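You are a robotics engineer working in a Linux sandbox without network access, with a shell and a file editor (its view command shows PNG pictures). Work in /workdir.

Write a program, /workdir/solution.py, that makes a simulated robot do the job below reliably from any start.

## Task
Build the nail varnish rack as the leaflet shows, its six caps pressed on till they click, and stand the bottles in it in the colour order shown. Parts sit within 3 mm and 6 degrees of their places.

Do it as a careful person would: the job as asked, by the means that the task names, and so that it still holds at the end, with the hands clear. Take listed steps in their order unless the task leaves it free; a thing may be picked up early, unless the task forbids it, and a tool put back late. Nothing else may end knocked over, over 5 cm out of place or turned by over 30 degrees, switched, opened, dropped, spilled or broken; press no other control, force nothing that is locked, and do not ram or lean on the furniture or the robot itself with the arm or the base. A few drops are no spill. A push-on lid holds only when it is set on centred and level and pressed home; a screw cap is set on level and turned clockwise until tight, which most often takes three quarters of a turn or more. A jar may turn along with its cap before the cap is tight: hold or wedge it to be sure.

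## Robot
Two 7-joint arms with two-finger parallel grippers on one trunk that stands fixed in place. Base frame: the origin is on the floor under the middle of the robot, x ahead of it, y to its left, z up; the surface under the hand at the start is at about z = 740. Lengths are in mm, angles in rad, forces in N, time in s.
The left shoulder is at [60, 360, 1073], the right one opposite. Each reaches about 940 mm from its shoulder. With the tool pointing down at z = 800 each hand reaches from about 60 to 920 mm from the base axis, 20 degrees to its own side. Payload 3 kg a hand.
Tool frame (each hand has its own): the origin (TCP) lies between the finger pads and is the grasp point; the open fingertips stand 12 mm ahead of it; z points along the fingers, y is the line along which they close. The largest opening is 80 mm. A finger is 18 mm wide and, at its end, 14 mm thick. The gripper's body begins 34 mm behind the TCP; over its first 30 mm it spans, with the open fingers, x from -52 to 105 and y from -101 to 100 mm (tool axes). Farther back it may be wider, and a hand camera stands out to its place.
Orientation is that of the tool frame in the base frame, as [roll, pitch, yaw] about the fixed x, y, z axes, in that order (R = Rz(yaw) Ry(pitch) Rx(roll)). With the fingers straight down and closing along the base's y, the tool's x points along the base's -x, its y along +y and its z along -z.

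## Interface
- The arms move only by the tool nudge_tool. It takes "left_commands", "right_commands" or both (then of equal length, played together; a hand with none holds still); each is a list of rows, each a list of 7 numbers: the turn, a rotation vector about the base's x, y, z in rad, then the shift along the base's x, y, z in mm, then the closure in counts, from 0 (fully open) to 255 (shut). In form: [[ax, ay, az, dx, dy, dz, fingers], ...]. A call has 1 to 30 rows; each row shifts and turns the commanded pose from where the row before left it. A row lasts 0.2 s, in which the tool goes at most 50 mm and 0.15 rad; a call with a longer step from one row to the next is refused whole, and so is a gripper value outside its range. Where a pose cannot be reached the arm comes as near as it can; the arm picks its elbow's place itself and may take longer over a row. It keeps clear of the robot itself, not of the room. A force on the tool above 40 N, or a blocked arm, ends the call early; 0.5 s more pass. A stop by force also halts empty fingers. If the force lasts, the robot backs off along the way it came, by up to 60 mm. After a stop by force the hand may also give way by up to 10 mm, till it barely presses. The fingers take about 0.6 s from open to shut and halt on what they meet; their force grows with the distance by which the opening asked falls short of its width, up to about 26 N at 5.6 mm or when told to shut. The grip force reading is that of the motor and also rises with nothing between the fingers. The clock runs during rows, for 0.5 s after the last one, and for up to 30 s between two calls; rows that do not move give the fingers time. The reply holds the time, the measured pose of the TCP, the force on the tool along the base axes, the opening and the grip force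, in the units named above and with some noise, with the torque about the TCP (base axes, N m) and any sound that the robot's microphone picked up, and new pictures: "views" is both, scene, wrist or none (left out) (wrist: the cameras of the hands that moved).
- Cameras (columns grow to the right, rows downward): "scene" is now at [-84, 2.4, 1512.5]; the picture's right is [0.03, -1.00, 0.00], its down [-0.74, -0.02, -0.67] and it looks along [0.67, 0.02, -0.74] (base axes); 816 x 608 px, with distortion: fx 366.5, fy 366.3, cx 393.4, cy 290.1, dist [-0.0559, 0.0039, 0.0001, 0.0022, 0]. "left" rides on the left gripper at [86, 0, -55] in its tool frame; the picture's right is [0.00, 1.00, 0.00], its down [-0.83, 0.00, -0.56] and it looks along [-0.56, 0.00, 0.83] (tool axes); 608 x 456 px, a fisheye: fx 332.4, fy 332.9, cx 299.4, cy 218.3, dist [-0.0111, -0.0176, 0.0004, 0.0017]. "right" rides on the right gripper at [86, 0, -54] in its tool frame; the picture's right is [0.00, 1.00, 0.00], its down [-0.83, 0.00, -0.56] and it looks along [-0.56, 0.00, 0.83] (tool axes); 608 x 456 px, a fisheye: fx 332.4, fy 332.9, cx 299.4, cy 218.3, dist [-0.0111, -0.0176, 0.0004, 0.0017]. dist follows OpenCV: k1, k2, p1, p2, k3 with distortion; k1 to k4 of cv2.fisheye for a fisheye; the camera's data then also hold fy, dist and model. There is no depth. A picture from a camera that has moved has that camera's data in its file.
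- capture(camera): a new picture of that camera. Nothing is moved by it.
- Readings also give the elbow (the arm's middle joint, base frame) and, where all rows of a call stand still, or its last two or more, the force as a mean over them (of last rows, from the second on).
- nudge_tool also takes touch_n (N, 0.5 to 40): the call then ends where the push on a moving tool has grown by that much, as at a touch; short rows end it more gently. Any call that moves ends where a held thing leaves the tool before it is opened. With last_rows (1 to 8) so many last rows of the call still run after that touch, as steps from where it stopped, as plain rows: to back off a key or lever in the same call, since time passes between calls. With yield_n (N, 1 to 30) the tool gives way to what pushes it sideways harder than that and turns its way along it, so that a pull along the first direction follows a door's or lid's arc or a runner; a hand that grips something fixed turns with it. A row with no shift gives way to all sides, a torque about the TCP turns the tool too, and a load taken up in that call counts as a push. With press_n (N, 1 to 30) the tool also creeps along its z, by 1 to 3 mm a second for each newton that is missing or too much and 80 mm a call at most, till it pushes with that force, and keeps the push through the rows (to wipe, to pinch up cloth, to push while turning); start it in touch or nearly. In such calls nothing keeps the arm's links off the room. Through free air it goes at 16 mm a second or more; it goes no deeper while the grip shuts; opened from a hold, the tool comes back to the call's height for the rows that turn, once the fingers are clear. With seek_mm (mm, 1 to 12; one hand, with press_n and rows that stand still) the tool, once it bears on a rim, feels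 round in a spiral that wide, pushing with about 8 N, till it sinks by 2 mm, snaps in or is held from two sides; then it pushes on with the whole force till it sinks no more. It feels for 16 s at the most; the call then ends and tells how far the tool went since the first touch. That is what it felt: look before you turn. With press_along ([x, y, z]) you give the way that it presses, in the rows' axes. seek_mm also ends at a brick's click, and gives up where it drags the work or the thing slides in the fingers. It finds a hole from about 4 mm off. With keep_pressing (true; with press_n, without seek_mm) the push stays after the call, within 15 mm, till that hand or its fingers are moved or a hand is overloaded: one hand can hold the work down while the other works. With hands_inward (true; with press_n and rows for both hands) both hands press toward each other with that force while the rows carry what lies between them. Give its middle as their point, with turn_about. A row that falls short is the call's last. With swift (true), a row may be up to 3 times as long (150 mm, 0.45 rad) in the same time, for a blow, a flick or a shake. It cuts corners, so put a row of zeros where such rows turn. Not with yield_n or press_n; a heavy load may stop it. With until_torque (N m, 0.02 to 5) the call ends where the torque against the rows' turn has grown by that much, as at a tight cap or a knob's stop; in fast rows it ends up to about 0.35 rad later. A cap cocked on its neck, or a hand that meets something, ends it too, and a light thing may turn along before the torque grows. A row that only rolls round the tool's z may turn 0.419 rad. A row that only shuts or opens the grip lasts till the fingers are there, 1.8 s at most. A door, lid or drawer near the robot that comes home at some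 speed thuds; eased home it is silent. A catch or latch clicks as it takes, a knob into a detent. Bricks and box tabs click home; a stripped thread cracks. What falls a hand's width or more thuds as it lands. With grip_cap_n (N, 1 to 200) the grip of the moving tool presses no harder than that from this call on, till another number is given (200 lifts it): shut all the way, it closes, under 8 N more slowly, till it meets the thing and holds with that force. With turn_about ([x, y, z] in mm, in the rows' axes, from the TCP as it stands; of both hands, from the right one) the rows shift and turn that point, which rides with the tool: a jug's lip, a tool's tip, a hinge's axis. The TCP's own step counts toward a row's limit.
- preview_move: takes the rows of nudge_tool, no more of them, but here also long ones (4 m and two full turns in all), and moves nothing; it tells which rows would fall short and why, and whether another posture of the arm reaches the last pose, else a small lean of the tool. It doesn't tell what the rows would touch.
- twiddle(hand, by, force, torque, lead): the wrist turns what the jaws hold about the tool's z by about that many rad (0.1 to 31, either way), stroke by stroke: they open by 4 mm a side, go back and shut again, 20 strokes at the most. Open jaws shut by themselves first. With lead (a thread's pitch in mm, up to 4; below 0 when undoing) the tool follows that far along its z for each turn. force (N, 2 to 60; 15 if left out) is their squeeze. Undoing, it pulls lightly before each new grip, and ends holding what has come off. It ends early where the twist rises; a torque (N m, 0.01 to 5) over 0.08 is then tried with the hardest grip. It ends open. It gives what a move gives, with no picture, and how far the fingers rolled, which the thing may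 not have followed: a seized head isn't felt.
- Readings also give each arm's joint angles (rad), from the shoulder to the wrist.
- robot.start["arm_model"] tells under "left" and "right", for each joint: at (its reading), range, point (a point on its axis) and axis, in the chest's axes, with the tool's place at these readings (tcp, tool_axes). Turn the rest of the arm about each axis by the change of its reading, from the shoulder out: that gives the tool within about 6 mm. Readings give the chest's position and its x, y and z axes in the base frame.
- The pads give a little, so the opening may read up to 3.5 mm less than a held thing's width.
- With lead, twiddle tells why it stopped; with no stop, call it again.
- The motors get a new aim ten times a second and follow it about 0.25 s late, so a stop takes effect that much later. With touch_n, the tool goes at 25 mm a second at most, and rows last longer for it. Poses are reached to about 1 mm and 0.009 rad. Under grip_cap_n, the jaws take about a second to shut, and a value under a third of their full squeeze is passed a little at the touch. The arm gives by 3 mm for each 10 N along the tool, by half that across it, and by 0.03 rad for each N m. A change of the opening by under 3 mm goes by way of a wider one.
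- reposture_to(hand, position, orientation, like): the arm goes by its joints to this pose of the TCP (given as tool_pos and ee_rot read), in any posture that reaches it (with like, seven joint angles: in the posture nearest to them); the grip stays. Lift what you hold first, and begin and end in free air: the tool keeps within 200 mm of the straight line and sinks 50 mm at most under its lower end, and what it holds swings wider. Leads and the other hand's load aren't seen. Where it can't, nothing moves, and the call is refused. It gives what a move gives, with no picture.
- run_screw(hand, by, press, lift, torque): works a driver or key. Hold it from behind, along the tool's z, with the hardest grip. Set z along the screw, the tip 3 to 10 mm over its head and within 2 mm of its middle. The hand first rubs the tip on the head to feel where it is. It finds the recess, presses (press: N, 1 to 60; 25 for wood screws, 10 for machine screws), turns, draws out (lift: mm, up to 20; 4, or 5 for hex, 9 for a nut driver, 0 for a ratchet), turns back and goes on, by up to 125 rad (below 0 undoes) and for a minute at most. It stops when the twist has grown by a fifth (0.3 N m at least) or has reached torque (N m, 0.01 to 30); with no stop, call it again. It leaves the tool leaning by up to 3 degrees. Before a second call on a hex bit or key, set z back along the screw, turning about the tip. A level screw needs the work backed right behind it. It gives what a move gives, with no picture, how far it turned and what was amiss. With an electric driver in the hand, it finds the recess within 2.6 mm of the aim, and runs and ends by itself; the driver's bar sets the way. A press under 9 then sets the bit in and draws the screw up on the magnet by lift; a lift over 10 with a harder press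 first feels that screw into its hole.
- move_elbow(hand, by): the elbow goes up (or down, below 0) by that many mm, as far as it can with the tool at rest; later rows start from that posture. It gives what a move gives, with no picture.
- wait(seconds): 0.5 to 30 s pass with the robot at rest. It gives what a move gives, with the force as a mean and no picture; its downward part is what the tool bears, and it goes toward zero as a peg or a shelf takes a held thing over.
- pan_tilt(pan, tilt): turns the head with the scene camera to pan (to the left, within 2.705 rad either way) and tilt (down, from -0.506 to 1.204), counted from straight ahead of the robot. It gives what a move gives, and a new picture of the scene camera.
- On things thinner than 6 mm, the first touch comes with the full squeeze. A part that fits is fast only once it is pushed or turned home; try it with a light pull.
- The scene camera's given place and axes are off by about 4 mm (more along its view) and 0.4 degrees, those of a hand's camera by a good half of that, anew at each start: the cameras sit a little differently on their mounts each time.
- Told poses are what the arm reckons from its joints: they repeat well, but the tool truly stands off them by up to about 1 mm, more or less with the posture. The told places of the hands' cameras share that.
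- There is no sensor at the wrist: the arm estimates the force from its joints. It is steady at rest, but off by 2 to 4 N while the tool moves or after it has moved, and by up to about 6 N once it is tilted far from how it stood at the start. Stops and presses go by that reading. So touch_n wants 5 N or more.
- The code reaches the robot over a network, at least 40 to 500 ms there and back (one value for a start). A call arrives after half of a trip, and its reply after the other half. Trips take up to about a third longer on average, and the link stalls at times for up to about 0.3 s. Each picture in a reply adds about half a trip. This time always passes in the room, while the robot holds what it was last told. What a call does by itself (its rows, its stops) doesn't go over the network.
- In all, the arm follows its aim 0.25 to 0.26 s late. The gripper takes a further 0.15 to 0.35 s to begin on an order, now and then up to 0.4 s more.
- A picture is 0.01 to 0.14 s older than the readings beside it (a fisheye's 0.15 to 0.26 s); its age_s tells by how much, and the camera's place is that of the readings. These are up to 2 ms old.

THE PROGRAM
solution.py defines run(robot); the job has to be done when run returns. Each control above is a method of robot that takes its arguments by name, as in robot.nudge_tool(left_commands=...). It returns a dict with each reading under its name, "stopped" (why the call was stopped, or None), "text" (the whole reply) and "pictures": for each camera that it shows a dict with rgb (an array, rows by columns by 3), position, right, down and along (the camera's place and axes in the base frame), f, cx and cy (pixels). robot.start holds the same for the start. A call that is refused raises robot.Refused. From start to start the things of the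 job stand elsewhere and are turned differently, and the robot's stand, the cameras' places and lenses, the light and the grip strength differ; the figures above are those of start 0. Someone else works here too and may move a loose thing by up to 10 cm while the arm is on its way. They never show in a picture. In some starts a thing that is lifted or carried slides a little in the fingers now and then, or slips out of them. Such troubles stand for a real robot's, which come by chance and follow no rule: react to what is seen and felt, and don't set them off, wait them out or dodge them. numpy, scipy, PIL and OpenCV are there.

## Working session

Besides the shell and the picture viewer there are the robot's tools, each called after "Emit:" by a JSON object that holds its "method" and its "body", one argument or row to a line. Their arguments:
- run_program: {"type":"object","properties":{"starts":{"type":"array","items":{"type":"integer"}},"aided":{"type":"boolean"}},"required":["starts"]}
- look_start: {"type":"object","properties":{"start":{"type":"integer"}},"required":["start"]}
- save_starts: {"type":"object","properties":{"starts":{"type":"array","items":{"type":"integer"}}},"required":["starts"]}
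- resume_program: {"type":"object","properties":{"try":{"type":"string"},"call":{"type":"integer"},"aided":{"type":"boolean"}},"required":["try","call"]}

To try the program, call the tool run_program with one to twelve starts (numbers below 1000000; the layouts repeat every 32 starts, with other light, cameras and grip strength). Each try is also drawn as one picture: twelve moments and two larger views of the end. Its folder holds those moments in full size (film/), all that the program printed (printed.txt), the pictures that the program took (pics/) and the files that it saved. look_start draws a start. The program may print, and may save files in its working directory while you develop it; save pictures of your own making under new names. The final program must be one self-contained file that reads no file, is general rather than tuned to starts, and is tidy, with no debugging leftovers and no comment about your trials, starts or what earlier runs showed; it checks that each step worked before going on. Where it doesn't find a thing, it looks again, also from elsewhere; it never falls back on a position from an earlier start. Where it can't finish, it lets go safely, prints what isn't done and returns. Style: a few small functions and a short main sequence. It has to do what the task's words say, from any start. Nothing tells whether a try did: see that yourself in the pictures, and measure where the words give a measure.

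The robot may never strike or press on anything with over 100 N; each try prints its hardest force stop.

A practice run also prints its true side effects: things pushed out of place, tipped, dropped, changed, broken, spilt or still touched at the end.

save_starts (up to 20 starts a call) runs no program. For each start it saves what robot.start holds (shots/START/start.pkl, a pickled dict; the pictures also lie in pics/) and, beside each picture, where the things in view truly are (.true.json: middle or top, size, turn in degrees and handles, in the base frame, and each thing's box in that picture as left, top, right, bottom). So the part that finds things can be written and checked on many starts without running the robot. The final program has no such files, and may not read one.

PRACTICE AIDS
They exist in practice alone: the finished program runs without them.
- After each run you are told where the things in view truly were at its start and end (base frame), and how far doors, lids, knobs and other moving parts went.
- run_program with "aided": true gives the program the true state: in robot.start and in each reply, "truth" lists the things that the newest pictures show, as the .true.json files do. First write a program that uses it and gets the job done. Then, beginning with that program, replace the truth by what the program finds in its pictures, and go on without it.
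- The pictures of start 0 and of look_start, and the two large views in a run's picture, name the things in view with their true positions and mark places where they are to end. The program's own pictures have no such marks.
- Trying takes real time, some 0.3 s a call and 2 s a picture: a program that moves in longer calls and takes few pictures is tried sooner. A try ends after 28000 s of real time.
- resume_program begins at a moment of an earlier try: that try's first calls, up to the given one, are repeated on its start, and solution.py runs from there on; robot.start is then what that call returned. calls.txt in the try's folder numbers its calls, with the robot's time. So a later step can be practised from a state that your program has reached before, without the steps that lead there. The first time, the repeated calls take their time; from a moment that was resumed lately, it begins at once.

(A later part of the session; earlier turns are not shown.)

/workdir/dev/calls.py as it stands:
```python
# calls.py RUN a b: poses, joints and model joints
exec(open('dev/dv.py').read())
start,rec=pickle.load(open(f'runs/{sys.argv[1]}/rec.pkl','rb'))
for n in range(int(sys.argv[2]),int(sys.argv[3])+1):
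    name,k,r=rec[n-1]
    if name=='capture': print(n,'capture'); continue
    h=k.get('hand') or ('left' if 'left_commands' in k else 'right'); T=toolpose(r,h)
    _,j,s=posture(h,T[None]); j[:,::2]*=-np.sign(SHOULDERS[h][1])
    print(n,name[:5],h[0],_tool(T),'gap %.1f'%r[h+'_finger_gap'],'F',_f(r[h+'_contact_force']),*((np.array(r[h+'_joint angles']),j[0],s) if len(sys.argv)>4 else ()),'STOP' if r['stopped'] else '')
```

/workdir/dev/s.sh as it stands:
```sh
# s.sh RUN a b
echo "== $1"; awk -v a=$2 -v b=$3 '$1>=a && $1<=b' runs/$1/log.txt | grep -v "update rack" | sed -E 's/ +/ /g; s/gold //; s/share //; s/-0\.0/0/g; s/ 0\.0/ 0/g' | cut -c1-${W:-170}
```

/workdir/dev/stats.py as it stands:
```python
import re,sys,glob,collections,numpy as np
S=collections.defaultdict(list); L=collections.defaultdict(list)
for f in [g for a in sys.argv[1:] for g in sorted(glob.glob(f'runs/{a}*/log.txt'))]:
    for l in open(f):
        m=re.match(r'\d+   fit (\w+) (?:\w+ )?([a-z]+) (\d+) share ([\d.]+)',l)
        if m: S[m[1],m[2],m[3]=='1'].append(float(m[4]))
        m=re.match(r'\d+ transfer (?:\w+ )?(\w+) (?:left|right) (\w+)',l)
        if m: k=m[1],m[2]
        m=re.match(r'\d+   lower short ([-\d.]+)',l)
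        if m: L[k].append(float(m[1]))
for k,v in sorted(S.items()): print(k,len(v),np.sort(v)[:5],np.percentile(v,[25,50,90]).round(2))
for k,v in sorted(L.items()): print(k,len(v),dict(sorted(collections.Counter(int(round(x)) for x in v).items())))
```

```bash
cd /workdir && grep -n "update rack\|loose" runs/020_start215/log.txt | cut -c1-900 | head -20; grep -n "PRINT\|thud\|transfer" runs/020_start215/log.txt | cut -c1-170 | head -50; cat runs/020_start215/printed.txt | tail -20; ls runs/020_start215
```

```text
6:28   update rack 1 missing []: base 689,-76,757 0.00; shelf 721,184,753 0.60; shelf 463,175,750 T2 0.52; shelf 620,186,753 0.45; side 689,-229,798 0.61; side 688,-275,799 0.56; red 889,-179,755 T90 0.56; orange 634,-465,785 0.70; yellow 666,-534,777 0.58; green 446,-116,754 T90 0.76; teal 797,-353,785 0.76; blue 467,-287,778 0.67; purple 404,-82,778 0.75; pink 893,-243,755 T90 0.58; white 548,-250,784 0.59; gold 780,220,752 0.47; gold 549,75,752 0.53; gold 778,257,754 0.51; gold 739,348,747 0.44; gold 841,-34,746 0.64; gold 847,229,748 T141 0.65
17:64   update rack 1 missing []: base 688,-76,758 0.00; side 689,-229,798 0.63; red 889,-179,755 T90 0.62; orange 634,-465,785 0.69; green 446,-116,754 T90 0.77; teal 798,-353,785 0.71; blue 467,-286,777 0.66; purple 404,-82,777 0.75; pink 893,-243,755 T90 0.65; shelf 722,185,752 0.61; shelf 465,175,750 T2 0.52; shelf 619,186,753 0.45; side 689,-274,799 0.58; yellow 668,-535,777 0.56; white 549,-249,783 0.60; gold 776,221,753 0.48; gold 549,75,752 0.58; gold 777,257,753 0.44; gold 739,350,746 0.43; gold 847,230,748 T141 0.61; gold 919,-4,746 0.58
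79:225   update rack 5 missing []: base 690,-76,757 0.76; red 889,-179,755 T90 0.63; orange 635,-465,785 0.68; green 446,-116,754 T90 0.65; teal 798,-353,785 0.70; blue 467,-287,777 0.76; pink 894,-243,754 T90 0.68; white 549,-250,783 0.70; gold 510,380,748 T179 0.62; shelf 721,184,753 0.56; yellow 667,-535,777 0.61; purple 404,-82,777 0.67; gold 780,221,752 0.44; gold 549,75,752 0.48; gold 778,257,754 0.52; gold 739,349,746 0.41; gold 919,-4,746 0.60
118:342   update rack 8 missing []: base 689,-76,757 0.55; orange 635,-465,785 0.78; green 446,-116,754 T90 0.79; teal 799,-354,784 0.66; blue 467,-286,777 0.70; white 549,-250,783 0.65; yellow 665,-535,778 0.76; purple 404,-82,777 0.73; red 890,-179,753 T90 0.63; pink 895,-244,753 T90 0.69; gold 510,380,748 T179 0.60; gold 778,257,754 0.47; gold 920,-5,746 0.54; gold 718,77,753 0.47
179:506   update rack 11 missing []: base 690,-76,757 0.60; orange 635,-465,785 0.69; green 446,-116,754 T90 0.76; teal 798,-354,784 0.72; blue 467,-287,777 0.78; white 549,-250,783 0.73; yellow 666,-534,778 0.63; red 891,-180,753 T90 0.67; pink 895,-244,753 T90 0.74; purple 404,-82,778 0.69; gold 921,-5,746 0.54
185:532   update rack 11 missing []: base 689,-76,757 0.60; orange 635,-466,784 0.67; green 447,-116,754 T90 0.65; teal 798,-353,785 0.67; blue 468,-287,776 0.64; white 549,-250,783 0.67; red 889,-179,754 T90 0.64; pink 894,-243,754 T90 0.65; purple 404,-82,778 0.65; gold 920,-4,746 0.63; yellow 668,-536,777 0.54
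188:575   update rack 11 missing []: base 689,-77,758 0.60; green 446,-116,754 T90 0.69; teal 798,-353,785 0.64; blue 467,-287,777 0.64; white 548,-250,784 0.71; purple 404,-82,778 0.72; red 890,-177,756 T90 0.56; orange 634,-463,785 0.59; yellow 663,-532,778 0.59; pink 893,-243,755 T90 0.54; gold 917,-4,747 0.51
194:601   update rack 11 missing []: base 690,-76,757 0.60; green 447,-116,754 T90 0.69; teal 799,-354,784 0.72; blue 468,-287,777 0.73; white 549,-250,783 0.68; orange 635,-465,785 0.66; yellow 666,-535,778 0.73; pink 894,-244,754 T90 0.70; red 890,-179,754 T90 0.65; purple 404,-82,777 0.58; gold 919,-6,747 0.55
197:643   update rack 11 missing []: base 690,-76,758 0.60; green 446,-116,754 T90 0.71; teal 799,-354,784 0.66; blue 467,-287,777 0.64; white 548,-250,783 0.71; orange 634,-462,785 0.69; yellow 663,-531,779 0.66; purple 404,-82,777 0.64; red 889,-177,756 T90 0.56; pink 892,-242,756 T90 0.54; gold 916,-4,748 0.49
203:669   update rack 11 missing []: base 689,-77,758 0.60; green 447,-116,754 T90 0.79; teal 798,-353,784 0.62; blue 467,-287,777 0.74; white 549,-250,783 0.68; purple 404,-82,777 0.63; gold 920,-4,747 0.63; red 889,-179,755 T90 0.59; orange 634,-465,784 0.61; yellow 667,-535,778 0.56; pink 893,-243,755 T90 0.63
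206:712   update rack 11 missing []: base 689,-77,759 0.60; green 446,-116,754 T90 0.72; blue 466,-287,778 0.71; white 548,-250,783 0.73; purple 404,-82,777 0.70; red 889,-178,756 T90 0.47; orange 633,-463,784 0.59; yellow 663,-532,778 0.61; teal 797,-353,784 0.59; pink 892,-243,755 T90 0.54; gold 918,-4,748 0.53
212:738   update rack 11 missing []: base 690,-77,758 0.60; green 446,-116,754 T90 0.69; blue 467,-287,777 0.78; white 549,-250,783 0.73; red 889,-180,755 T90 0.65; orange 635,-466,785 0.73; teal 798,-353,785 0.66; pink 893,-244,755 T90 0.64; gold 920,-5,746 0.67; yellow 667,-535,777 0.56; purple 404,-82,777 0.59
215:781   update rack 11 missing []: base 690,-77,758 0.60; green 446,-116,754 T90 0.74; blue 466,-287,778 0.68; white 548,-250,784 0.73; orange 634,-463,784 0.63; teal 798,-353,785 0.62; purple 404,-82,777 0.71; red 889,-178,756 T90 0.58; yellow 663,-533,777 0.60; pink 893,-242,756 T90 0.55; gold 919,-4,748 0.58
7:28 transfer gold cap right aside cost 5.2 w16 [837.6 -35.3 755.5] tilt -20 yaw -165 -> [371.4 -220.0 756.4] tilt -20 yaw -0
13:34 PRINT Trouble: the gold cap isn't where it was.
18:64 transfer gold cap left aside cost 5.8 w16 [835.7 230.3 758.4] tilt -32 yaw 180 -> SNATCH
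22:73 transfer gold cap left aside cost 3.7 w16 [835.8 230.5 757.7] tilt -36 yaw 180 -> SNATCH
31:93 transfer side right SEAT cost 3.8 w10 [721.6 -274.3 826.6] tilt -0 yaw 0 -> [721.5 12.2 836.4] tilt -0 yaw 0
41:120 transfer side right SEAT cost 3.0 w10 [721.8 -228.3 826.4] tilt 0 yaw 0 -> [721.8 -163.4 836.6] tilt -0 yaw -0
51:143 transfer shelf left SEAT cost 3.2 w44 [464.3 175.0 757.7] tilt 2 yaw 9 -> [643.9 -75.1 796.5] tilt 0 yaw -90
60:168 transfer shelf left SEAT cost 3.1 w44 [618.9 185.7 760.8] tilt 0 yaw -86 -> [688.7 -75.5 824.3] tilt 0 yaw -90
70:191 transfer shelf left SEAT cost 4.3 w44 [721.6 186.3 761.9] tilt 10 yaw -90 -> [734.7 -73.8 854.3] tilt 10 yaw -90
75:197 PRINT Trouble: the shelf isn't where it was.
80:225 transfer shelf left SEAT cost 5.9 w44 [721.1 231.9 761.2] tilt -0 yaw -90 -> [736.4 -27.8 851.8] tilt 0 yaw -90
90:250 transfer gold cap left SEAT cost 3.2 w16 [548.7 74.9 761.6] tilt 0 yaw -30 -> [642.5 11.5 812.8] tilt -1 yaw 0
100:273 transfer gold cap left SEAT cost 4.6 w16 [739.3 348.7 753.7] tilt -0 yaw -0 -> [644.3 -163.3 811.3] tilt -1 yaw 1
109:298 transfer gold cap left SEAT cost 4.1 w16 [779.5 220.7 761.8] tilt 0 yaw -135 -> [687.1 12.7 840.6] tilt -1 yaw 0
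113:313     > heard: thud stopped (left hand): the held thing left the tool; the commanded pose is now the measured one
114:313 PRINT Trouble: the gold cap slipped out of the fingers.
119:342 transfer gold cap left SEAT cost 3.6 w16 [779.4 256.7 763.7] tilt -10 yaw -15 -> [688.3 12.2 839.5] tilt -9 yaw -180
129:369 transfer gold cap left SEAT cost 6.3 w16 [717.8 79.0 762.4] tilt 10 yaw -90 -> [688.6 -163.3 840.9] tilt 9 yaw 1
139:393 transfer gold cap left relay cost 16.9 w16 [510.1 385.1 757.0] tilt 29 yaw -93 -> [608.0 262.9 762.0] tilt -45 yaw -90
148:417 transfer gold cap left relay cost 10.0 w16 [604.7 272.2 762.7] tilt 31 yaw -89 -> [484.7 30.0 756.6] tilt -42 yaw -0
158:440 transfer gold cap right SEAT cost 3.1 w16 [479.1 30.6 755.2] tilt 0 yaw 45 -> [733.8 12.9 866.0] tilt -1 yaw 15
175:475 PRINT Trouble: a place is out of reach.
181:506 PRINT Trouble: a place is out of reach.
190:575 PRINT Trouble: a place is out of reach.
199:643 PRINT Trouble: a place is out of reach.
208:712 PRINT Trouble: a place is out of reach.
217:781 PRINT Trouble: a place is out of reach.
218:783 PRINT Not fitted: gold cap, red bottle, orange bottle, yellow bottle, green bottle, teal bottle, blue bottle, purple bottle, pink bottle, white bottle
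call 34 Trouble: the gold cap isn't where it was.
call 197 Trouble: the shelf isn't where it was.
call 313 Trouble: the gold cap slipped out of the fingers.
call 475 Trouble: a place is out of reach.
call 506 Trouble: a place is out of reach.
call 575 Trouble: a place is out of reach.
call 643 Trouble: a place is out of reach.
call 712 Trouble: a place is out of reach.
call 781 Trouble: a place is out of reach.
call 783 Not fitted: gold cap, red bottle, orange bottle, yellow bottle, green bottle, teal bottle, blue bottle, purple bottle, pink bottle, white bottle
real 2578 cpu 751
calls.txt
film
film.png
log.txt
pics
printed.txt
rec.pkl
solution.py
states.pkl
```

```bash
cd /workdir && cat src/s3_find.py; cat dev/wrap.py
```

```text
# ---------------------------------------------------------------- finding things

CELL = 3.0  # of the maps of the table
FOUND, SURE = 0.42, 0.62  # the shares of a thing's edges that show it to be there, and that leave no doubt
LEANING = (4, 4, 6, 7, 7, 5)  # how far the pose of a thing may be off that leans on something


def resting(kind, *rotation):
    """The pose of a turned thing that rests with its middle over the origin."""
    shape, pose = SHAPES[kind], turn(*rotation)
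    return shift(*-carry(pose, shape.middle)[:2], -carry(pose, shape.corners)[:, 2].min()) @ pose


RESTS = {kind: [resting(kind)] for kind in SHAPES}
RESTS["bottle"] += [resting("bottle", 0, np.pi / 2)]
RESTS["cap"] += [resting("cap", 0, np.pi / 2), resting("cap", 0, np.pi)]
RESTS["side"] += [resting("side", np.pi / 2), resting("side", -np.pi / 2)]
CAP_TUMBLES = [shift(z=7) @ turn(*turn(z=way * DEG)[:3, 0] * tilt * DEG) @ shift(z=-7)
               for tilt, way in [*itertools.product((45, 90, 135), range(0, 360, 45)), (180, 0)]]


def ground(floors, points):
    """The height under points of the table, or of the flat things that lie on it there."""
    z = np.full(points.shape[:-1], TABLE_Z)
    for floor in floors:
        local = carry(turn(z=-heading(floor.pose)), points - floor.pose[:3, 3])
        for low, high in floor.shape.boxes:
            z = np.maximum(z, (floor.pose[2, 3] + high[2]) * ((local > low) & (local < high))[..., :2].all(-1))
    return z


def slack(mat, thing):
    """How far a thing's pose may be off; across the mat's edge it may lean too."""
    leaning = np.ptp(ground([mat], thing.points + 3 * unit(thing.points - thing.middle))) > 0
    return (3, 3, 3, 3, 3, 4) if leaning else (3, 3, 0.3, 0.1, 0.1, 4)


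def levelled(thing):
    """The thing's pose; a round thing's is spun so that its y is level."""
    pose = thing.pose
    spin = np.arctan2(-pose[2, 1], -pose[2, 0]) if abs(pose[2, 2]) < 0.99 else -heading(pose)
    return pose @ turn(z=spin) if thing.colour else pose


def settled(mat, thing):
    """The pose of a thing once it has fallen into the nearest way of resting."""
    pose = levelled(thing)
    rest = max(RESTS[thing.kind], key=lambda rest: rest[2, :3] @ pose[2, :3])
    up = pose[:3, :3] @ rest[2, :3]
    level = turn(*unit(np.cross(up, UP)) * np.arccos(min(up[2], 1))) @ pose @ inv(rest)
    return shift(*thing.middle[:2], ground([mat], thing.middle)) @ turn(z=heading(level)) @ rest @ inv(pose) @ thing.pose


def best_views(views, things, others):
    """The nearest of the pictures that show a good part of the things."""
    others, shape = [other for other in others if other not in things], things[0].shape
    views = sorted(views, key=lambda view: norm(view.eye - things[0].middle))
    return list(itertools.islice((view for view in views if len(view.outline(things, others)[0]) * shape.step > 3.5 * shape.radius), 4))


def has_its_colour(thing):
    """Tells whether the pictures show a cap or bottle in its colour, or a side white."""
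    colour, size = "white" if thing.kind == "side" else thing.colour, thing.shape.high
    body = carry(thing.pose, size * (0.7 * RING + (0.4 if thing.colour else 0.12) * UP))[None]
    return not colour or np.mean([sample(view.likeness(colour), view.pixels(body)) for view in thing.views]) > 0.25


def refit_resting(things, views, others, mat, spread, guesses=()):
    """Like refit, but what would float, or sink into the table or the mat, is drawn along the line of sight till it rests."""
    first, share = things[0], refit(things, views, others, spread, guesses=guesses)
    ray, thinnest = views[0].eye - first.middle, (first.shape.middle - first.shape.low).min()
    floors = [other for other in others if other.kind in ("mat", "base", "side", "shelf") and other not in things]
    points, middle = first.points, first.middle
    sunk = max(ground([mat], points).min() - points[:, 2].min(), ground([mat], middle) + thinnest - middle[2], 0)
    lift = sunk or -max((points[:, 2] - ground(floors, points)).min(), 0)
    if abs(lift) > 1.5:
        for thing in things:
            thing.pose = shift(*ray / ray[2] * (lift - 0.5 * np.sign(lift))) @ thing.pose
        share = refit(things, views, others, (2, 2, 0.02, 0.05, 0.05, 2))
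    return share


def locate(things, views, others, mat):
    """Fits things to the best of the pictures. Gives the share of their edges that was found, less if they lean."""
    first = things[0]
    first.views = best_views(views, things, others)
    if not first.views or not has_its_colour(first):
        return 0.0
    share, unleaned = refit_resting(things, first.views, others, mat, slack(mat, first)), first.pose
    if 0.2 < share < (FOUND + 0.1 if first.colour else SURE) and len(things) == 1:
        tumbles = first.pose @ CAP_TUMBLES if first.kind == "cap" else ()
        leaning = refit_resting(things, first.views, others, mat, LEANING, tumbles) - 0.05
        share, first.pose = max((share, unleaned), (leaning, first.pose), key=lambda pair: pair[0])
    return share


class Search:
    """Looks for things on the table and on some floors, in those parts of pictures that nothing known explains."""

    def __init__(self, views, known, floors, low, high):
        self.views, self.known, self.floors = views, list(known), floors
        self.masks = [view.free_of([thing for thing in known if thing not in floors]) for view in views]
        self.grid = np.dstack(np.meshgrid(*(np.arange(a, b, CELL) for a, b in zip(low, high)), 0.0, indexing="ij"))
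        self.grid[..., 2] = ground(floors, self.grid)
        self.places, self.colours = {}, {}

    def claim(self, things):
        self.known += things
        self.masks = [mask * view.free_of(things) for mask, view in zip(self.masks, self.views)]

    def chart(self, what, height):
        """A map of a colour at a height, or of the edges there as complex numbers that tell their direction."""
        if height not in self.places:
            self.places[height] = [np.float32(view.pixels(self.grid + height * UP)) for view in self.views]
        if what not in self.colours:
            self.colours = {key: images for key, images in self.colours.items() if key == "black"}
            self.colours[what] = [np.float32(view.rgb) @ CONTRASTS.T if what == "edges" else view.likeness(what) for view in self.views]
        total, weights = 0, 0.7  # what few pictures show counts for less
        for view, mask, places, image in zip(self.views, self.masks, self.places[height], self.colours[what]):
            flat, rays = sample(image, places), np.float32(view.eye - self.grid - height * UP)
            if what == "edges":
                flat = ((cv2.Sobel(flat, -1, 0, 1) + 1j * cv2.Sobel(flat, -1, 1, 0)) ** 2).sum(-1)
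                flat = -flat / (abs(flat) + 40 ** 2)
            weight = sample(mask, places) / (1 + ((rays[..., 0] ** 2 + rays[..., 1] ** 2) / rays[..., 2] ** 2) ** 2)
            total, weights = total + weight * flat, weights + weight
        return total / weights

    def peaks(self, marks, rest, step, count):
        """The poses, with their scores, in which a resting thing's marks (map, points, values) match best."""
        best, headings = np.full(self.grid.shape[:2], -1.0), np.zeros(self.grid.shape[:2])
        for angle in np.arange(0, 360, step) * DEG:
            score = 0
            for chart, points, values in marks:
                cells = np.rint(carry(turn(z=angle), points)[:, :2] / CELL).astype(int)
                size = abs(cells).max() + 3
                kernel = np.zeros((2 * size + 1,) * 2, complex)
                np.add.at(kernel, tuple(cells.T + size), values * (np.exp(2j * angle) if np.iscomplexobj(chart) else 1))
                for part in (np.real, np.imag)[:1 + np.iscomplexobj(chart)]:
                    soft = cv2.GaussianBlur(np.float32(part(kernel)), (0, 0), 1)
                    score += cv2.filter2D(np.float32(part(chart)), -1, soft, borderType=cv2.BORDER_CONSTANT)
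            headings[score > best], best = angle, np.maximum(best, score)
        for _ in range(count):
            cell = np.unravel_index(np.argmax(best), best.shape)
            yield best[cell], shift(*self.grid[cell]) @ turn(z=headings[cell]) @ rest
            best[norm(self.grid - self.grid[cell], axis=-1) < 14] = -1

    def by_edges(self, things, count):
        """Scored guesses at the pose of the first of some things that rest over the origin."""
        above = View({"rgb": np.zeros((99, 99, 3)), "f": 100, "cx": 50, "cy": 50}, shift(z=1e4) @ turn(x=np.pi))
        points, tangents = above.outline(things, [])
        levels, keep, marks = (points[:, 2] + 4) // 28, points[:, 2] > 3, []
        for level in np.unique(levels[keep]):
            here = keep & (levels == level)
            if here.sum() > 8:
                directions = (tangents[here, 0] + 1j * tangents[here, 1]) ** 2
                marks.append((self.chart("edges", np.median(points[here, 2]).round()), points[here], directions / keep.sum()))
        return list(self.peaks(marks, things[0].pose, 5, count))

    def by_colours(self, thing, count):
        """Scored guesses at the pose of a cap or bottle. White doesn't stand out from the table."""
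        marks, standing = [], thing.pose[2, 2] > 0.9
        around = RING if standing else RING[::6]
        patches = [(thing.colour, 12, 15), (thing.colour, 24, 15), ("black", 48, 8), ("black", 66, 8)]
        patches = patches if thing.kind == "bottle" else [(thing.colour, 7, 8)]
        for what, z, radius in patches:
            middle, values = carry(thing.pose, z * UP), (0.3, 0) if what == "white" else (1, -1)
            marks.append((self.chart(what, middle[2].round()), middle + np.vstack([0.4 * radius * around, (radius + 12) * around]),
                          np.repeat(values, len(around)) / len(around) / len(patches)))
        return list(self.peaks(marks, thing.pose, 360 if standing else 15, count))

    def guesses(self, kind, colour):
        things = [Thing(kind, colour, rest) for rest in RESTS[kind][:1 if kind == "cap" else None]]
        scored = [guess for thing in things for guess in (self.by_colours(thing, 15) if colour else self.by_edges([thing], 20))]
        yield from (pose for score, pose in sorted(scored, key=lambda guess: -guess[0]) if score > 0.12)

    def taken(self, thing):
        return any(other.holds(thing.middle, -3 if other in self.floors else 5) for other in self.known)

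    def candidates(self, kind, colour, hints):
        """Things fitted to the pictures. The worse one fits, the more other guesses are tried before it is believed.
        A cap is so small that its colour tells more than its edges."""
        shares, (least, sure) = {}, (0.35, 0.35) if kind == "cap" else (FOUND, SURE)
        for tried, pose in enumerate(itertools.chain(hints, self.guesses(kind, colour), [None] * 40)):
            thing = Thing(kind, colour, pose)
            if pose is not None and not self.taken(thing):
                shares[thing] = locate([thing], self.views, self.known, self.floors[0])
            for thing in sorted(shares, key=shares.get, reverse=True):
                if shares[thing] > least + (sure - least) * 0.9 ** tried:
                    del shares[thing]
                    yield thing

    def find(self, kind, colour, hints):
        for thing in self.candidates(kind, colour, hints):
            if not self.taken(thing):
                self.claim([thing])
                yield thing

    def find_rack(self, rack):
        """Moves the base, with what is built on it, to where it is seen; tells whether it is."""
        guesses = [pose for _, pose in self.by_edges([part.at(part.seat) for part in rack], 4)]
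        base, *_ = moved = [part.at(part.pose) for part in rack]
        refit(moved, self.views, self.known, (3, 3, 3, 1, 1, 4), guesses=guesses)
        if len(rack) == 1:
            base.pose = base.pose @ turn(z=np.pi * (base.pose[:3, 0] @ rack[0].pose[:3, 0] < 0))
        seen = locate(moved, self.views, self.known, self.floors[0]) > FOUND
        for part in rack if seen else []:
            part.pose = base.pose @ part.seat
        return seen


def find_mat(views):
    mat = Thing("mat", pose=np.eye(4))
    mat.pose, *guesses = (pose @ turn(z=np.pi * (pose[0, 0] < 0))
                          for _, pose in Search(views, [], [], (400, -600), (1000, 650)).by_edges([mat], 8))
    return mat if refit([mat], views, [], (4, 4, 0.02, 0.002, 0.002, 2), guesses=guesses) > 0.36 else None


def find_leaflet(views, mat):
    """The leaflet leans behind the mat's left half."""
    leaflet = Thing("leaflet", pose=mat.pose @ shift(180, 350, 5) @ turn(y=0.5))
    refit([leaflet], best_views(views, [leaflet], [])[:3], [], (8, 12, 0.5, 0.1, 0.3, 2),
          guesses=[leaflet.pose @ shift(y=y) for y in range(-100, 100, 25) if y])
    return leaflet


# ================= dev harness
import pickle as _pk, sys as _sys, time as _time, traceback as _tb
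np.set_printoptions(precision=1, suppress=True, linewidth=200)
_LOG = []; _REC = []; _run = run; _BENCH = []; _STATES = {}
def _vec(T): return np.r_[T[:3, 3], Rotation.from_matrix(T[:3, :3]).as_rotvec() / DEG]
def _f(a): return "[" + " ".join("%.1f" % x for x in a) + "]"
def _log(*a): _LOG.append("%d " % len(_REC) + " ".join(map(str, a)))
_print = print
def print(*a): _log("PRINT", *a); _print("call", len(_REC), *a)
_refit = refit
def _truth():
    for _, _, r in _REC[::-1][:1]:
        t = r.get("truth")
        if t: return t["things"] if isinstance(t, dict) else t
    return []
def _err(t):
    c = [q for q in _truth() if t.kind in q["name"] and (t.kind != "bottle" or t.colour in q["name"])]
    if not c: return ""
    q = min(c, key=lambda q: norm(q["centre"] - t.middle))
    if t.kind == "cap" and norm(q["centre"] - t.middle) > 25: return ""
    return "ERR %s T%.0f%s" % (_f(t.middle - q["centre"]), q["tilt"], "" if t.colour else " yaw %+.1f" % ((heading(t.pose) / DEG - q["yaw"]) % 180 - 90))
def _tilt(t): return np.arccos(np.clip(t.pose[2, 2], -1, 1)) / DEG
def refit(things, views, others, spread, frame=None, guesses=()):
    t = things[0]; before = t.pose; m0 = t.middle; share = t.share = _refit(things, views, others, spread, frame, guesses)
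    who = _sys._getframe(1).f_code.co_name
    if who == "refit_resting": who = _sys._getframe(2).f_code.co_name
    if who not in ("locate", "find_leaflet"):
        R = frame[:3, :3] if frame is not None else np.eye(3)
        _log("  fit", who, t, len(things), "share %.2f" % share, _f((t.middle - m0) @ R), _f(rotation_between(before, t.pose) @ R / DEG), "at", _f(t.pose[:3, 3]), "T%.0f" % _tilt(t), _err(t))
    return share
def _trace(cls, name, before=None, after=None):
    old = getattr(cls, name)
    def new(self, *a, **k):
        if before: _log(name, before(self, *a, **k))
        r = old(self, *a, **k)
        if after: _log("  " + name, after(self, r, *a, **k))
        return r
    setattr(cls, name, new)
def _tool(T): return "%s tilt %.0f yaw %.0f" % (_f(T[:3, 3]), np.arcsin(-T[2, 0]) / DEG, heading(T @ DOWN) / DEG)
def _things(ts): return "; ".join("%s %s%s %.2f" % (t.colour or t.kind, ",".join("%.0f" % x for x in t.middle), " T%.0f" % _tilt(t) if _tilt(t) > 1.5 else "", getattr(t, "share", 0)) for t in ts)
def _snap(t):
    if t.leaflet: _STATES[len(_REC)] = ([(x.kind, x.colour, x.pose, x.seat) for x in t.known], t.room, list(t.shunned))
    return ""
_trace(Builder, "transfer", lambda s, t, tr, seat=None: _snap(s.table) + "%s %s %s cost %.1f w%d %s -> %s" % (t, tr.hand, "SEAT" if seat is not None and tr.final else "relay" if seat is not None else "aside", tr.cost, tr.width, _tool(t.pose @ tr.grasp), "SNATCH" if tr.target is None else _tool(tr.target @ tr.grasp)))
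_trace(Builder, "hover", lambda s, p, g: _f(p), lambda s, arm, *a: arm.hand + " " + _tool(arm.pose))
_trace(Builder, "push", lambda s, arm, path: "%s %s -> %s" % (arm.hand, _tool(path[0]), _tool(path[-1])))
_trace(Arm, "lower", None, lambda arm, r, target, *a: "short %.1f off %s F %s gap %.1f" % (r, _f((arm.held.pose - target)[:2, 3]), _f(arm.reply[arm.hand + "_contact_force"]), arm.gap))
_trace(Builder, "build", lambda s, **k: _BENCH.append(s) or "")
_trace(Table, "update", lambda s, v: _snap(s) + "%d views" % len(v), lambda s, r, *a: "rack %d missing %s: " % (len(s.rack), list(s.missing().elements())) + _things([s.base] + s.loose))
_HOOK = []
_press = Builder.press_caps
def _always(b):
    if not _HOOK: _HOOK.append(1); _log("POPPED" if any(a.heard_pop for a in b.arms.values()) else "no pop heard"); b.arms["left"].heard_pop = True
    _press(b)
Builder.press_caps = _always
_DROPS = None
if _DROPS:
    _swing = Arm.swing; _seen = collections.Counter(); _plan = {}
    def _dropping(arm, goal):
        t = arm.held
        if not _plan:
            rnd = np.random.default_rng(int(abs(sum(arm.robot.start["left_tool_pos"])) * 10))
            _plan.update({k: (rnd.integers(1, n + 1), rnd.uniform(0.1, 1)) for k, n in _DROPS.items()})
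        if t and apart(arm.pose, goal)[0] > 40:
            _seen[t.kind] += 1
            if t.kind in _plan and _seen[t.kind] == _plan[t.kind][0]:
                way = sweep(arm.hand, arm.pose, goal, 10); _swing(arm, way[int(_plan[t.kind][1] * len(way))]); _log("DROP", t, _tool(arm.pose))
                arm.open(arm.gap + 10); raise Trouble("TEST drop " + str(t))
        _swing(arm, goal)
    Arm.swing = _dropping
class _Robot:
    def __init__(self, robot): self.r = robot; self.start = robot.start; self.Refused = robot.Refused
    def __getattr__(self, name):
        def call(**k):
            try: r = getattr(self.r, name)(**k)
            except self.Refused as e: _log("REFUSED", name, k.get("position"), str(e)[:200]); raise
            _REC.append((name, k, {**r, "pictures": {c: {**p, "rgb": None} for c, p in (r.get("pictures") or {}).items()}}))
            odd = [l[:150] for l in r["text"].split("\n") if not l.startswith(("left_", "right_", "chest", "head", "time", "left joints", "right joints")) and l.strip()]
            odd = ["touch" if "changed by as much as was asked" in l else l for l in odd]
            if odd and name != "capture": _log("    >", *odd)
            return r
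        return call
def run(robot):
    t0 = _time.time()
    try: _run(_Robot(robot))
    except Exception: print(_tb.format_exc()[-900:])
    if getattr(robot, "replay", 0) != 1:
        _snap(_BENCH[0].table)
        _pk.dump(({**robot.start, "pictures": {}}, _REC), open("rec.pkl", "wb")); open("log.txt", "w").write("\n".join(_LOG) + "\n"); _pk.dump(_STATES, open("states.pkl", "wb"))
    _print("real %.0f" % (_time.time() - t0), "cpu %.0f" % _time.process_time())
```

```bash
cd /workdir; bash dev/s.sh 020_start208 85 150; python3 dev/calls.py 020_start208 106 116
```

```text
== 020_start208
102 update 8 views
102 fit find_rack base 1 0.67 [46.8 -1.3 0.4] [0 0.3 0.3] at [769.3 59.6 746.4] T0 ERR [-0.7 -1.3 0.4] T0 yaw +0.0
102 push left [870.4 78.0 763.1] tilt -30 yaw 179 -> [820.4 78.8 763.1] tilt -30 yaw 179
113 > stops so far: 1, the hardest at 40 N stopped in row 2 (left hand): the force on the tool passed its limit at 40 N (the readings are from after the stop); the comman
113 PRINT Trouble: the left arm was stopped in row 2 (left hand): the force on the tool passed its limit at 40 N (the readings are from after the stop); the commanded pos
113 build 
114 > stops so far: 1, the hardest at 40 N
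115 > stops so far: 1, the hardest at 40 N
116 > stops so far: 1, the hardest at 40 N
117 > stops so far: 1, the hardest at 40 N
118 > stops so far: 1, the hardest at 40 N
119 > stops so far: 1, the hardest at 40 N
120 > stops so far: 1, the hardest at 40 N
122 > stops so far: 1, the hardest at 40 N
123 > stops so far: 1, the hardest at 40 N
125 > stops so far: 1, the hardest at 40 N
126 > stops so far: 1, the hardest at 40 N
128 > stops so far: 1, the hardest at 40 N
129 > stops so far: 1, the hardest at 40 N
131 > stops so far: 1, the hardest at 40 N
132 > stops so far: 1, the hardest at 40 N
133 > stops so far: 1, the hardest at 40 N
134 > stops so far: 1, the hardest at 40 N
136 > stops so far: 1, the hardest at 40 N
137 > stops so far: 1, the hardest at 40 N
139 > stops so far: 1, the hardest at 40 N
140 > stops so far: 1, the hardest at 40 N
142 > stops so far: 1, the hardest at 40 N
143 > stops so far: 1, the hardest at 40 N
144 update 8 views
144 fit find_rack base 1 0.64 [22.8 -0.7 -0.2] [-0.4 0.1 0.2] at [752.1 59.5 745.8] T0 ERR [0.1 -1.4 -0.2] T0 yaw -0.7
144 push left [853.0 78.5 763.1] tilt -30 yaw 179 -> [823.0 78.8 763.1] tilt -30 yaw 179
145 > stops so far: 1, the hardest at 40 N
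146 > stops so far: 1, the hardest at 40 N
147 > stops so far: 1, the hardest at 40 N
148 > stops so far: 1, the hardest at 40 N
149 > stops so far: 1, the hardest at 40 N
150 > stops so far: 1, the hardest at 40 N
106 repos l [509.4 284.6 1010.5] tilt 5 yaw -48 gap 79.8 F [0.1 2.3 -0.1] 
107 repos l [640.1 210.3 941.2] tilt -1 yaw -95 gap 79.8 F [1.1 0.1 1.7] 
108 repos l [755.1 144.3 880.8] tilt -17 yaw -136 gap 79.8 F [-0.3 1.3 2.4] 
109 repos l [870.5 78.7 819.0] tilt -30 yaw 179 gap 79.8 F [2.9 1.8 1.5] 
110 nudge l [870.2 77.4 803.2] tilt -30 yaw 179 gap 79.8 F [1.3 1.6 1.4] 
111 nudge l [869.8 78.6 762.2] tilt -30 yaw 179 gap 79.8 F [-0.1 2.9 1.5] 
112 nudge l [824.8 79.4 770.3] tilt -30 yaw 179 gap 79.8 F [7.1 3.5 10.6] 
113 nudge l [825.8 76.8 770.5] tilt -30 yaw 179 gap 79.8 F [1.9 4.2 0.3] STOP
114 nudge l [826.1 78.1 770.5] tilt -30 yaw 179 gap 79.8 F [2.7 1.7 3.8] 
115 nudge l [826.0 78.4 829.3] tilt -30 yaw 179 gap 79.8 F [0.7 3.4 1.0] 
116 repos l [754.1 152.7 861.8] tilt -17 yaw -143 gap 79.8 F [1.7 1.6 1.8] 
```

```bash
cd /workdir && for r in runs/020_*; do echo -n "$r: "; awk '/POPPED|no pop heard/{f=1; printf "%s | ", $0} f&&/heard: (snap|pop)/{printf "%s %s; ", $1, $4}' $r/log.txt; echo -n " pops: "; grep -c "heard: pop" $r/log.txt; done; python3 dev/stats.py 020 2>&1 | tail -40 | cut -c1-200
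```

```text
runs/020_start182: 570 no pop heard |  pops: 0
runs/020_start186: 361 no pop heard |  pops: 0
runs/020_start188: 339 no pop heard |  pops: 0
runs/020_start190: 384 no pop heard |  pops: 0
runs/020_start191: 524 no pop heard |  pops: 0
runs/020_start194: 364 no pop heard |  pops: 0
runs/020_start197: 465 no pop heard | 501 pop; 502 snap;  pops: 1
runs/020_start198: 330 no pop heard |  pops: 0
runs/020_start199: 371 POPPED |  pops: 1
runs/020_start203: 352 no pop heard |  pops: 0
runs/020_start208: 604 POPPED |  pops: 0
runs/020_start215:  pops: 0
('aim', 'base', False) 255 [0.42 0.42 0.43 0.44 0.44] [0.56 0.59 0.71]
('aim', 'base', True) 24 [0.45 0.49 0.49 0.52 0.52] [0.52 0.56 0.7 ]
('check_hold', 'bottle', True) 114 [0.49 0.5  0.52 0.53 0.54] [0.67 0.72 0.79]
('check_hold', 'cap', True) 129 [0.57 0.57 0.59 0.59 0.59] [0.67 0.7  0.75]
('check_hold', 'shelf', True) 40 [0.64 0.7  0.72 0.73 0.76] [0.79 0.81 0.84]
('check_hold', 'side', True) 38 [0.59 0.61 0.62 0.63 0.64] [0.65 0.68 0.72]
('check_seat', 'bottle', False) 99 [0.48 0.51 0.51 0.52 0.52] [0.57 0.6  0.65]
('check_seat', 'bottle', True) 99 [0.54 0.57 0.58 0.61 0.61] [0.68 0.71 0.81]
('check_seat', 'cap', False) 71 [0.45 0.49 0.51 0.52 0.53] [0.57 0.61 0.66]
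('check_seat', 'shelf', False) 36 [0.53 0.56 0.56 0.57 0.57] [0.61 0.66 0.72]
('check_seat', 'shelf', True) 36 [0.76 0.78 0.78 0.8  0.8 ] [0.83 0.85 0.88]
('check_seat', 'side', False) 25 [0.56 0.59 0.62 0.63 0.63] [0.65 0.67 0.71]
('check_seat', 'side', True) 25 [0.71 0.71 0.73 0.73 0.73] [0.74 0.76 0.8 ]
('examine', 'bottle', True) 251 [0.52 0.52 0.55 0.55 0.56] [0.68 0.74 0.82]
('examine', 'cap', True) 472 [0.12 0.14 0.15 0.4  0.41] [0.61 0.69 0.78]
('examine', 'shelf', True) 88 [0.33 0.33 0.43 0.43 0.46] [0.6  0.72 0.82]
('examine', 'side', True) 68 [0.49 0.52 0.52 0.53 0.54] [0.64 0.69 0.74]
('find_mat', 'mat', True) 24 [0.43 0.52 0.56 0.56 0.58] [0.6  0.64 0.78]
('find_rack', 'base', False) 26 [0.45 0.45 0.46 0.46 0.5 ] [0.51 0.52 0.61]
('find_rack', 'base', True) 18 [0.55 0.57 0.59 0.59 0.6 ] [0.6  0.64 0.69]
('bottle', 'SEAT') 99 {0: 78, 1: 20, 2: 1}
('bottle', 'aside') 6 {0: 4, 1: 1, 5: 1}
('bottle', 'relay') 7 {0: 6, 1: 1}
('cap', 'SEAT') 86 {-1: 1, 0: 10, 1: 31, 2: 28, 3: 1, 7: 1, 8: 5, 9: 4, 10: 5}
('cap', 'aside') 11 {-1: 1, 0: 5, 1: 5}
('cap', 'relay') 10 {-1: 1, 0: 5, 1: 3, 2: 1}
('shelf', 'SEAT') 76 {-1: 6, 0: 49, 1: 18, 2: 1, 18: 1, 19: 1}
('side', 'SEAT') 56 {-1: 6, 0: 33, 1: 11, 2: 1, 3: 1, 4: 2, 6: 1, 7: 1}
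('side', 'aside') 1 {1: 1}
('side', 'relay') 1 {6: 1}
```

```bash
cd /workdir && for s in 199 208 197; do echo "== $s"; grep -n "heard" runs/020_start$s/log.txt | sed 's/stops so far: 1, the hardest at 40 N//' | cut -c1-120; done; grep -v "stops so far" runs/020_start208/log.txt | awk '$1<=102' | grep -v "fit examine" | cut -c1-200 | head -50
```

```text
== 199
101:244     > heard: snap
112:270     > heard: snap
128:298     > heard: snap
137:321     > heard: snap
147:344     > heard: snap
148:345     > heard: pop, pop, pop
149:346     > heard: snap, snap, snap
159:368     > heard: snap
== 208
343:400     > heard: snap 
370:422     > heard: snap 
399:446     > heard: snap 
438:477     > heard: snap 
479:510     > heard: snap, pop 
480:511     > heard: snap 
596:601     > heard: snap 
== 197
103:251     > heard: snap
112:274     > heard: snap
122:297     > heard: snap
138:326     > heard: snap
156:391     > heard: snap
188:462     > heard: snap
190:465 no pop heard
202:501     > heard: pop touch
203:502     > heard: snap
0 build 
5   fit find_mat mat 1 share 0.64 [1.2 2.5 0.0] [0.0 -0.0 -0.4] at [728.2 71.5 740.0] T0 
30 update 8 views
30   fit find_mat mat 1 share 0.56 [-0.5 0.9 -0.0] [-0.0 0.0 -0.0] at [717.5 69.9 740.0] T0 
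30   fit find_rack base 1 share 0.64 [132.5 59.5 6.2] [-0.1 0.2 -1.3] at [782.5 59.5 746.2] T0 ERR [-0.5 -0.5 0.2] T0 yaw -0.3
30   update rack 1 missing []: base 782,60,757 0.00; shelf 688,334,752 0.83; shelf 770,334,752 0.84; shelf 542,349,751 T3 0.70; side 738,-78,798 0.68; side 738,-124,798 0.74; red 502,98,778 0.69; oran
30 transfer white bottle left aside cost 9.0 w18 [917.2 137.4 796.9] tilt -45 yaw 180 -> [397.0 80.0 797.0] tilt -45 yaw -15
54   fit check_hold white bottle 1 share 0.54 [0.0 0.0 -0.7] [0.2 -0.8 0.2] at [398.0 79.6 760.9] T1 ERR [0.6 -0.1 -0.3] T0
56   lower short 0.4 off [0.4 0.1] F [1.2 1.9 -1.2] gap 17.5
59 push left [883.7 77.4 763.1] tilt -30 yaw 179 -> [813.7 78.9 763.1] tilt -30 yaw 179
102 update 8 views
102   fit find_rack base 1 share 0.67 [46.8 -1.3 0.4] [-0.0 0.3 0.3] at [769.3 59.6 746.4] T0 ERR [-0.7 -1.3 0.4] T0 yaw +0.0
102   update rack 1 missing []: base 769,60,757 0.00; shelf 689,334,752 0.82; shelf 770,334,752 0.84; shelf 542,349,751 T3 0.80; side 738,-78,798 0.68; side 737,-124,798 0.73; red 502,97,778 0.73; ora
102 push left [870.4 78.0 763.1] tilt -30 yaw 179 -> [820.4 78.8 763.1] tilt -30 yaw 179
```

```bash
cd /workdir && for s in 188 190 197; do n=$(grep -m1 "missed" runs/020_start$s/log.txt | cut -d' ' -f1); W=150 bash dev/s.sh 020_start$s $((n-14)) $n; grep "update rack" runs/020_start$s/log.txt | awk -v n=$n '$1>n' | head -1 | grep -o "gold[^;]*" | tr '\n' ';'; echo; python3 dev/calls.py 020_start$s $((n-2)) $n; done; W=150 bash dev/s.sh 020_start191 105 140
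```

```text
== 020_start188
142 lower short 0.7 off [-0.1 0] F [-0.5 -0.1 2.9] gap 43.8
145 fit check_seat shelf 6 0.60 [0.3 -0.4 -0.2] [0 0 0.3] at [626.5 23.2 837.2] T0 ERR [0.6 -0.8 -0.3] T0 yaw -0.4
145 fit check_seat shelf 1 0.83 [-0.3 0.6 0.9] [0.2 -0.2 0.2] at [626.3 23.8 838.2] T0 ERR [0.3 -0.2 0.7] T0 yaw -0.2
145 transfer cap left SEAT cost 3.2 w16 [742.9 443.4 757.1] tilt 0 yaw 0 -> [522.4 96.3 811.2] tilt -0 yaw 9
151 fit examine cap 1 0.71 [-0.1 0.1 0] [0 0 0] at [742.7 443.5 740.1] T0 
151 fit examine cap 1 0.74 [-0.2 0 0.2] [-0.2 0.6 0] at [742.5 443.6 740.3] T1 
151 fit examine cap 1 0.74 [0 0 0] [0 0 0] at [742.5 443.6 740.4] T1 
155 PRINT Trouble: the fingers missed the cap.
155 build 
gold 738,82,753 0.68;gold 805,182,752 0.63;gold 813,-90,753 T2 0.67;gold 541,288,752 0.58;gold 539,329,752 0.58;gold 702,483,747 0.72;
153 nudge l [743.1 443.5 812.2] tilt -1 yaw -0 gap 27.5 F [1.5 -0.8 0.5] 
154 nudge l [743.2 443.4 757.5] tilt -1 yaw -0 gap 27.5 F [1.0 -1.3 0.6] 
155 nudge l [743.0 443.2 757.2] tilt -1 yaw -0 gap 0.0 F [0.4 -0.3 0.1] 
== 020_start190
167 lower short -0.4 off [0.6 -0.5] F [1.0 -0.2 -0.9] gap 43.5
169 lower short 0.2 off [0.7 -0.3] F [-1.9 -0.1 4.0] gap 43.5
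172 fit check_seat shelf 6 0.72 [0.7 0.3 0.5] [0.0 0 -0.1] at [735.4 -24.6 838.3] T0 ERR [0.4 0.4 0.8] T0 yaw -0.3
172 fit check_seat shelf 1 0.84 [0.1 -0.4 -0.2] [0.2 0 0] at [735.5 -25.0 838.1] T0 ERR [0.5 0 0.6] T0 yaw -0.3
172 transfer cap left SEAT cost 3.2 w16 [592.0 104.2 763.4] tilt -0 yaw -30 -> [643.8 63.9 812.6] tilt -0 yaw -0
177 fit examine cap 1 0.62 [0 0 -0.2] [0 0 0] at [591.9 104.3 746.2] T0 ERR [-1.1 -1.7 0.2] T0
177 fit examine cap 1 0.77 [1.2 1.7 0.2] [0.2 1.0 0.3] at [593.0 106.0 746.5] T1 ERR [0.1 0 0.5] T0
177 fit examine cap 1 0.77 [0.0 0 0] [0 0 0] at [593.0 106.0 746.5] T1 ERR [0.1 0 0.5] T0
181 PRINT Trouble: the fingers missed the cap.
181 build 
gold 788,267,753 0.65;gold 426,139,747 0.63;gold 518,45,753 T3 0.65;gold 821,370,746 T2 0.70;gold 545,-331,754 0.61;gold 662,152,753 0.68;
179 nudge l [593.1 106.1 818.3] tilt -1 yaw -30 gap 28.0 F [0.6 -1.4 0.7] 
180 nudge l [593.5 106.3 764.0] tilt -1 yaw -29 gap 28.0 F [0.2 -1.0 1.0] 
181 nudge l [593.4 106.2 763.2] tilt -1 yaw -29 gap 0.0 F [-1.6 -0.6 1.8] 
== 020_start197
326 > heard: snap
329 fit check_seat cap 10 0.61 [-0.3 -0.2 0.5] [0.0 0 -0.2] at [688.3 -13.8 823.2] T0 
329 transfer cap left SEAT cost 3.0 w16 [653.9 478.6 755.3] tilt 0 yaw 75 -> [734.6 162.1 866.4] tilt 0 yaw -15
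335 fit examine cap 1 0.60 [-0.7 1.0 0] [0 0 0] at [653.2 479.6 740.3] T0 
335 fit examine cap 1 0.75 [0 0.2 0] [0 0.4 0] at [653.1 479.7 740.3] T0 
335 fit examine cap 1 0.75 [0 0 0] [0.0 0 0] at [653.1 479.7 740.3] T0 
339 PRINT Trouble: the fingers missed the cap.
339 build 
gold 392,330,747 T166 0.59;gold 715,531,747 0.77;
337 nudge l [653.2 480.2 810.6] tilt -0 yaw 75 gap 27.6 F [-0.7 -1.3 -1.8] 
338 nudge l [652.7 480.1 755.6] tilt -0 yaw 75 gap 27.6 F [0.7 -1.3 -0.3] 
339 nudge l [652.7 480.0 755.7] tilt -0 yaw 75 gap 0.0 F [0.2 -1.2 0.0] 
== 020_start191
105 fit check_hold side 1 0.64 [0 0 0] [0.0 0.3 0] at [681.5 17.6 772.2] T5 ERR [0.7 -1.2 -2.0] T4 yaw -0.1
105 fit aim base 1 0.49 [0 0 -0.1] [0.0 0 0] at [685.1 -71.9 749.0] T0 ERR [-3.0 3.2 3.0] T0 yaw 0
107 fit check_hold side 1 0.62 [0 0 0.1] [0 -0.2 0] at [681.2 16.3 785.9] T5 ERR [0.3 -0.6 -2.3] T4 yaw -0.1
107 fit aim base 1 0.52 [0.9 -0.2 0] [0.0 0 0] at [685.9 -72.1 749.0] T0 ERR [-2.1 3.0 3.0] T0 yaw 0
109 > touch
109 lower short 3.7 off [1.4 0.4] F [-0.8 -1.0 0.9] gap 9.8
110 fit check_hold side 1 0.64 [0.0 0 -0.1] [0.0 -0.1 0.1] at [685.3 16.4 772.4] T5 ERR [0.5 -1.4 -1.8] T4 yaw -0.2
110 fit aim base 1 0.52 [-0.7 0.3 0] [0 0 -0.2] at [685.2 -71.8 749.0] T0 ERR [-2.8 3.2 3.0] T0 yaw -0.2
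112 fit check_hold side 1 0.64 [0 0 0.1] [0 0.1 0] at [682.1 16.4 786.2] T5 ERR [0.4 -0.5 -2.0] T4 yaw -0.2
112 fit aim base 1 0.54 [0.5 0.3 0.4] [0 0 0.3] at [685.8 -71.5 749.5] T0 ERR [-2.3 3.6 3.5] T0 yaw +0.0
115 > touch
115 lower short 1.7 off [1.4 -1.7] F [-1.1 -0.6 1.8] gap 9.8
119 > touch
119 lower short 7.3 off [2.9 0.2] F [-0.2 0 0.9] gap 9.8
120 fit check_hold side 1 0.66 [0.2 -0.5 -0.4] [0.8 -0.2 -0.2] at [687.2 14.6 766.8] T1 ERR [0.6 -0.9 -2.2] T1 yaw -0.2
120 fit aim base 1 0.49 [-1.8 1.2 0] [0.0 0 -0.3] at [684.0 -70.3 749.4] T0 ERR [-4.0 4.8 3.4] T0 yaw -0.3
122 fit check_hold side 1 0.61 [-0.1 0.1 0.1] [0.0 0.4 0.1] at [680.1 17.9 787.1] T5 ERR [0.8 -0.9 -2.1] T5 yaw -0.2
122 fit aim base 1 0.53 [0.8 -1.4 -0.2] [0.0 0 0.2] at [684.8 -71.6 749.2] T0 ERR [-3.2 3.4 3.2] T0 yaw -0.1
124 > touch
124 lower short 3.7 off [1.7 0] F [-2.4 -1.6 0.7] gap 9.8
125 fit check_hold side 1 0.63 [0.0 0.1 0] [-0.1 -0.2 0.1] at [683.1 18.2 772.5] T5 ERR [0.3 -1.7 -1.7] T5 yaw -0.2
125 fit aim base 1 0.45 [-0.1 0.5 0.2] [0 0 0.1] at [684.7 -71.1 749.4] T0 ERR [-3.3 3.9 3.4] T0 yaw 0
127 fit check_hold side 1 0.64 [0 0 0] [0 0.3 0] at [679.8 17.7 786.8] T5 ERR [0.5 -1.3 -1.5] T5 yaw -0.2
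127 fit aim base 1 0.56 [0.5 -0.7 -0.1] [0.0 0 -0.2] at [685.2 -71.8 749.3] T0 ERR [-2.8 3.2 3.3] T0 yaw -0.2
129 lower short -1.4 off [-0.1 -1.8] F [-0.1 -2.7 -0.4] gap 9.8
133 lower short -0.1 off [1.0 -0.1] F [0.3 -5.9 0.7] gap 9.8
136 fit check_seat side 2 0.56 [0.8 -4.1 -0.8] [0.0 0 0] at [686.3 12.2 758.2] T0 ERR [-0.9 -0.6 2.2] T0 yaw -0.2
136 fit check_seat side 1 0.75 [1.7 -0.1 -2.8] [0 -0.2 -0.1] at [688.1 12.1 755.4] T0 ERR [0.8 -0.7 -0.6] T0 yaw -0.2
136 PRINT Trouble: the side doesn't sit right.
136 build 
```

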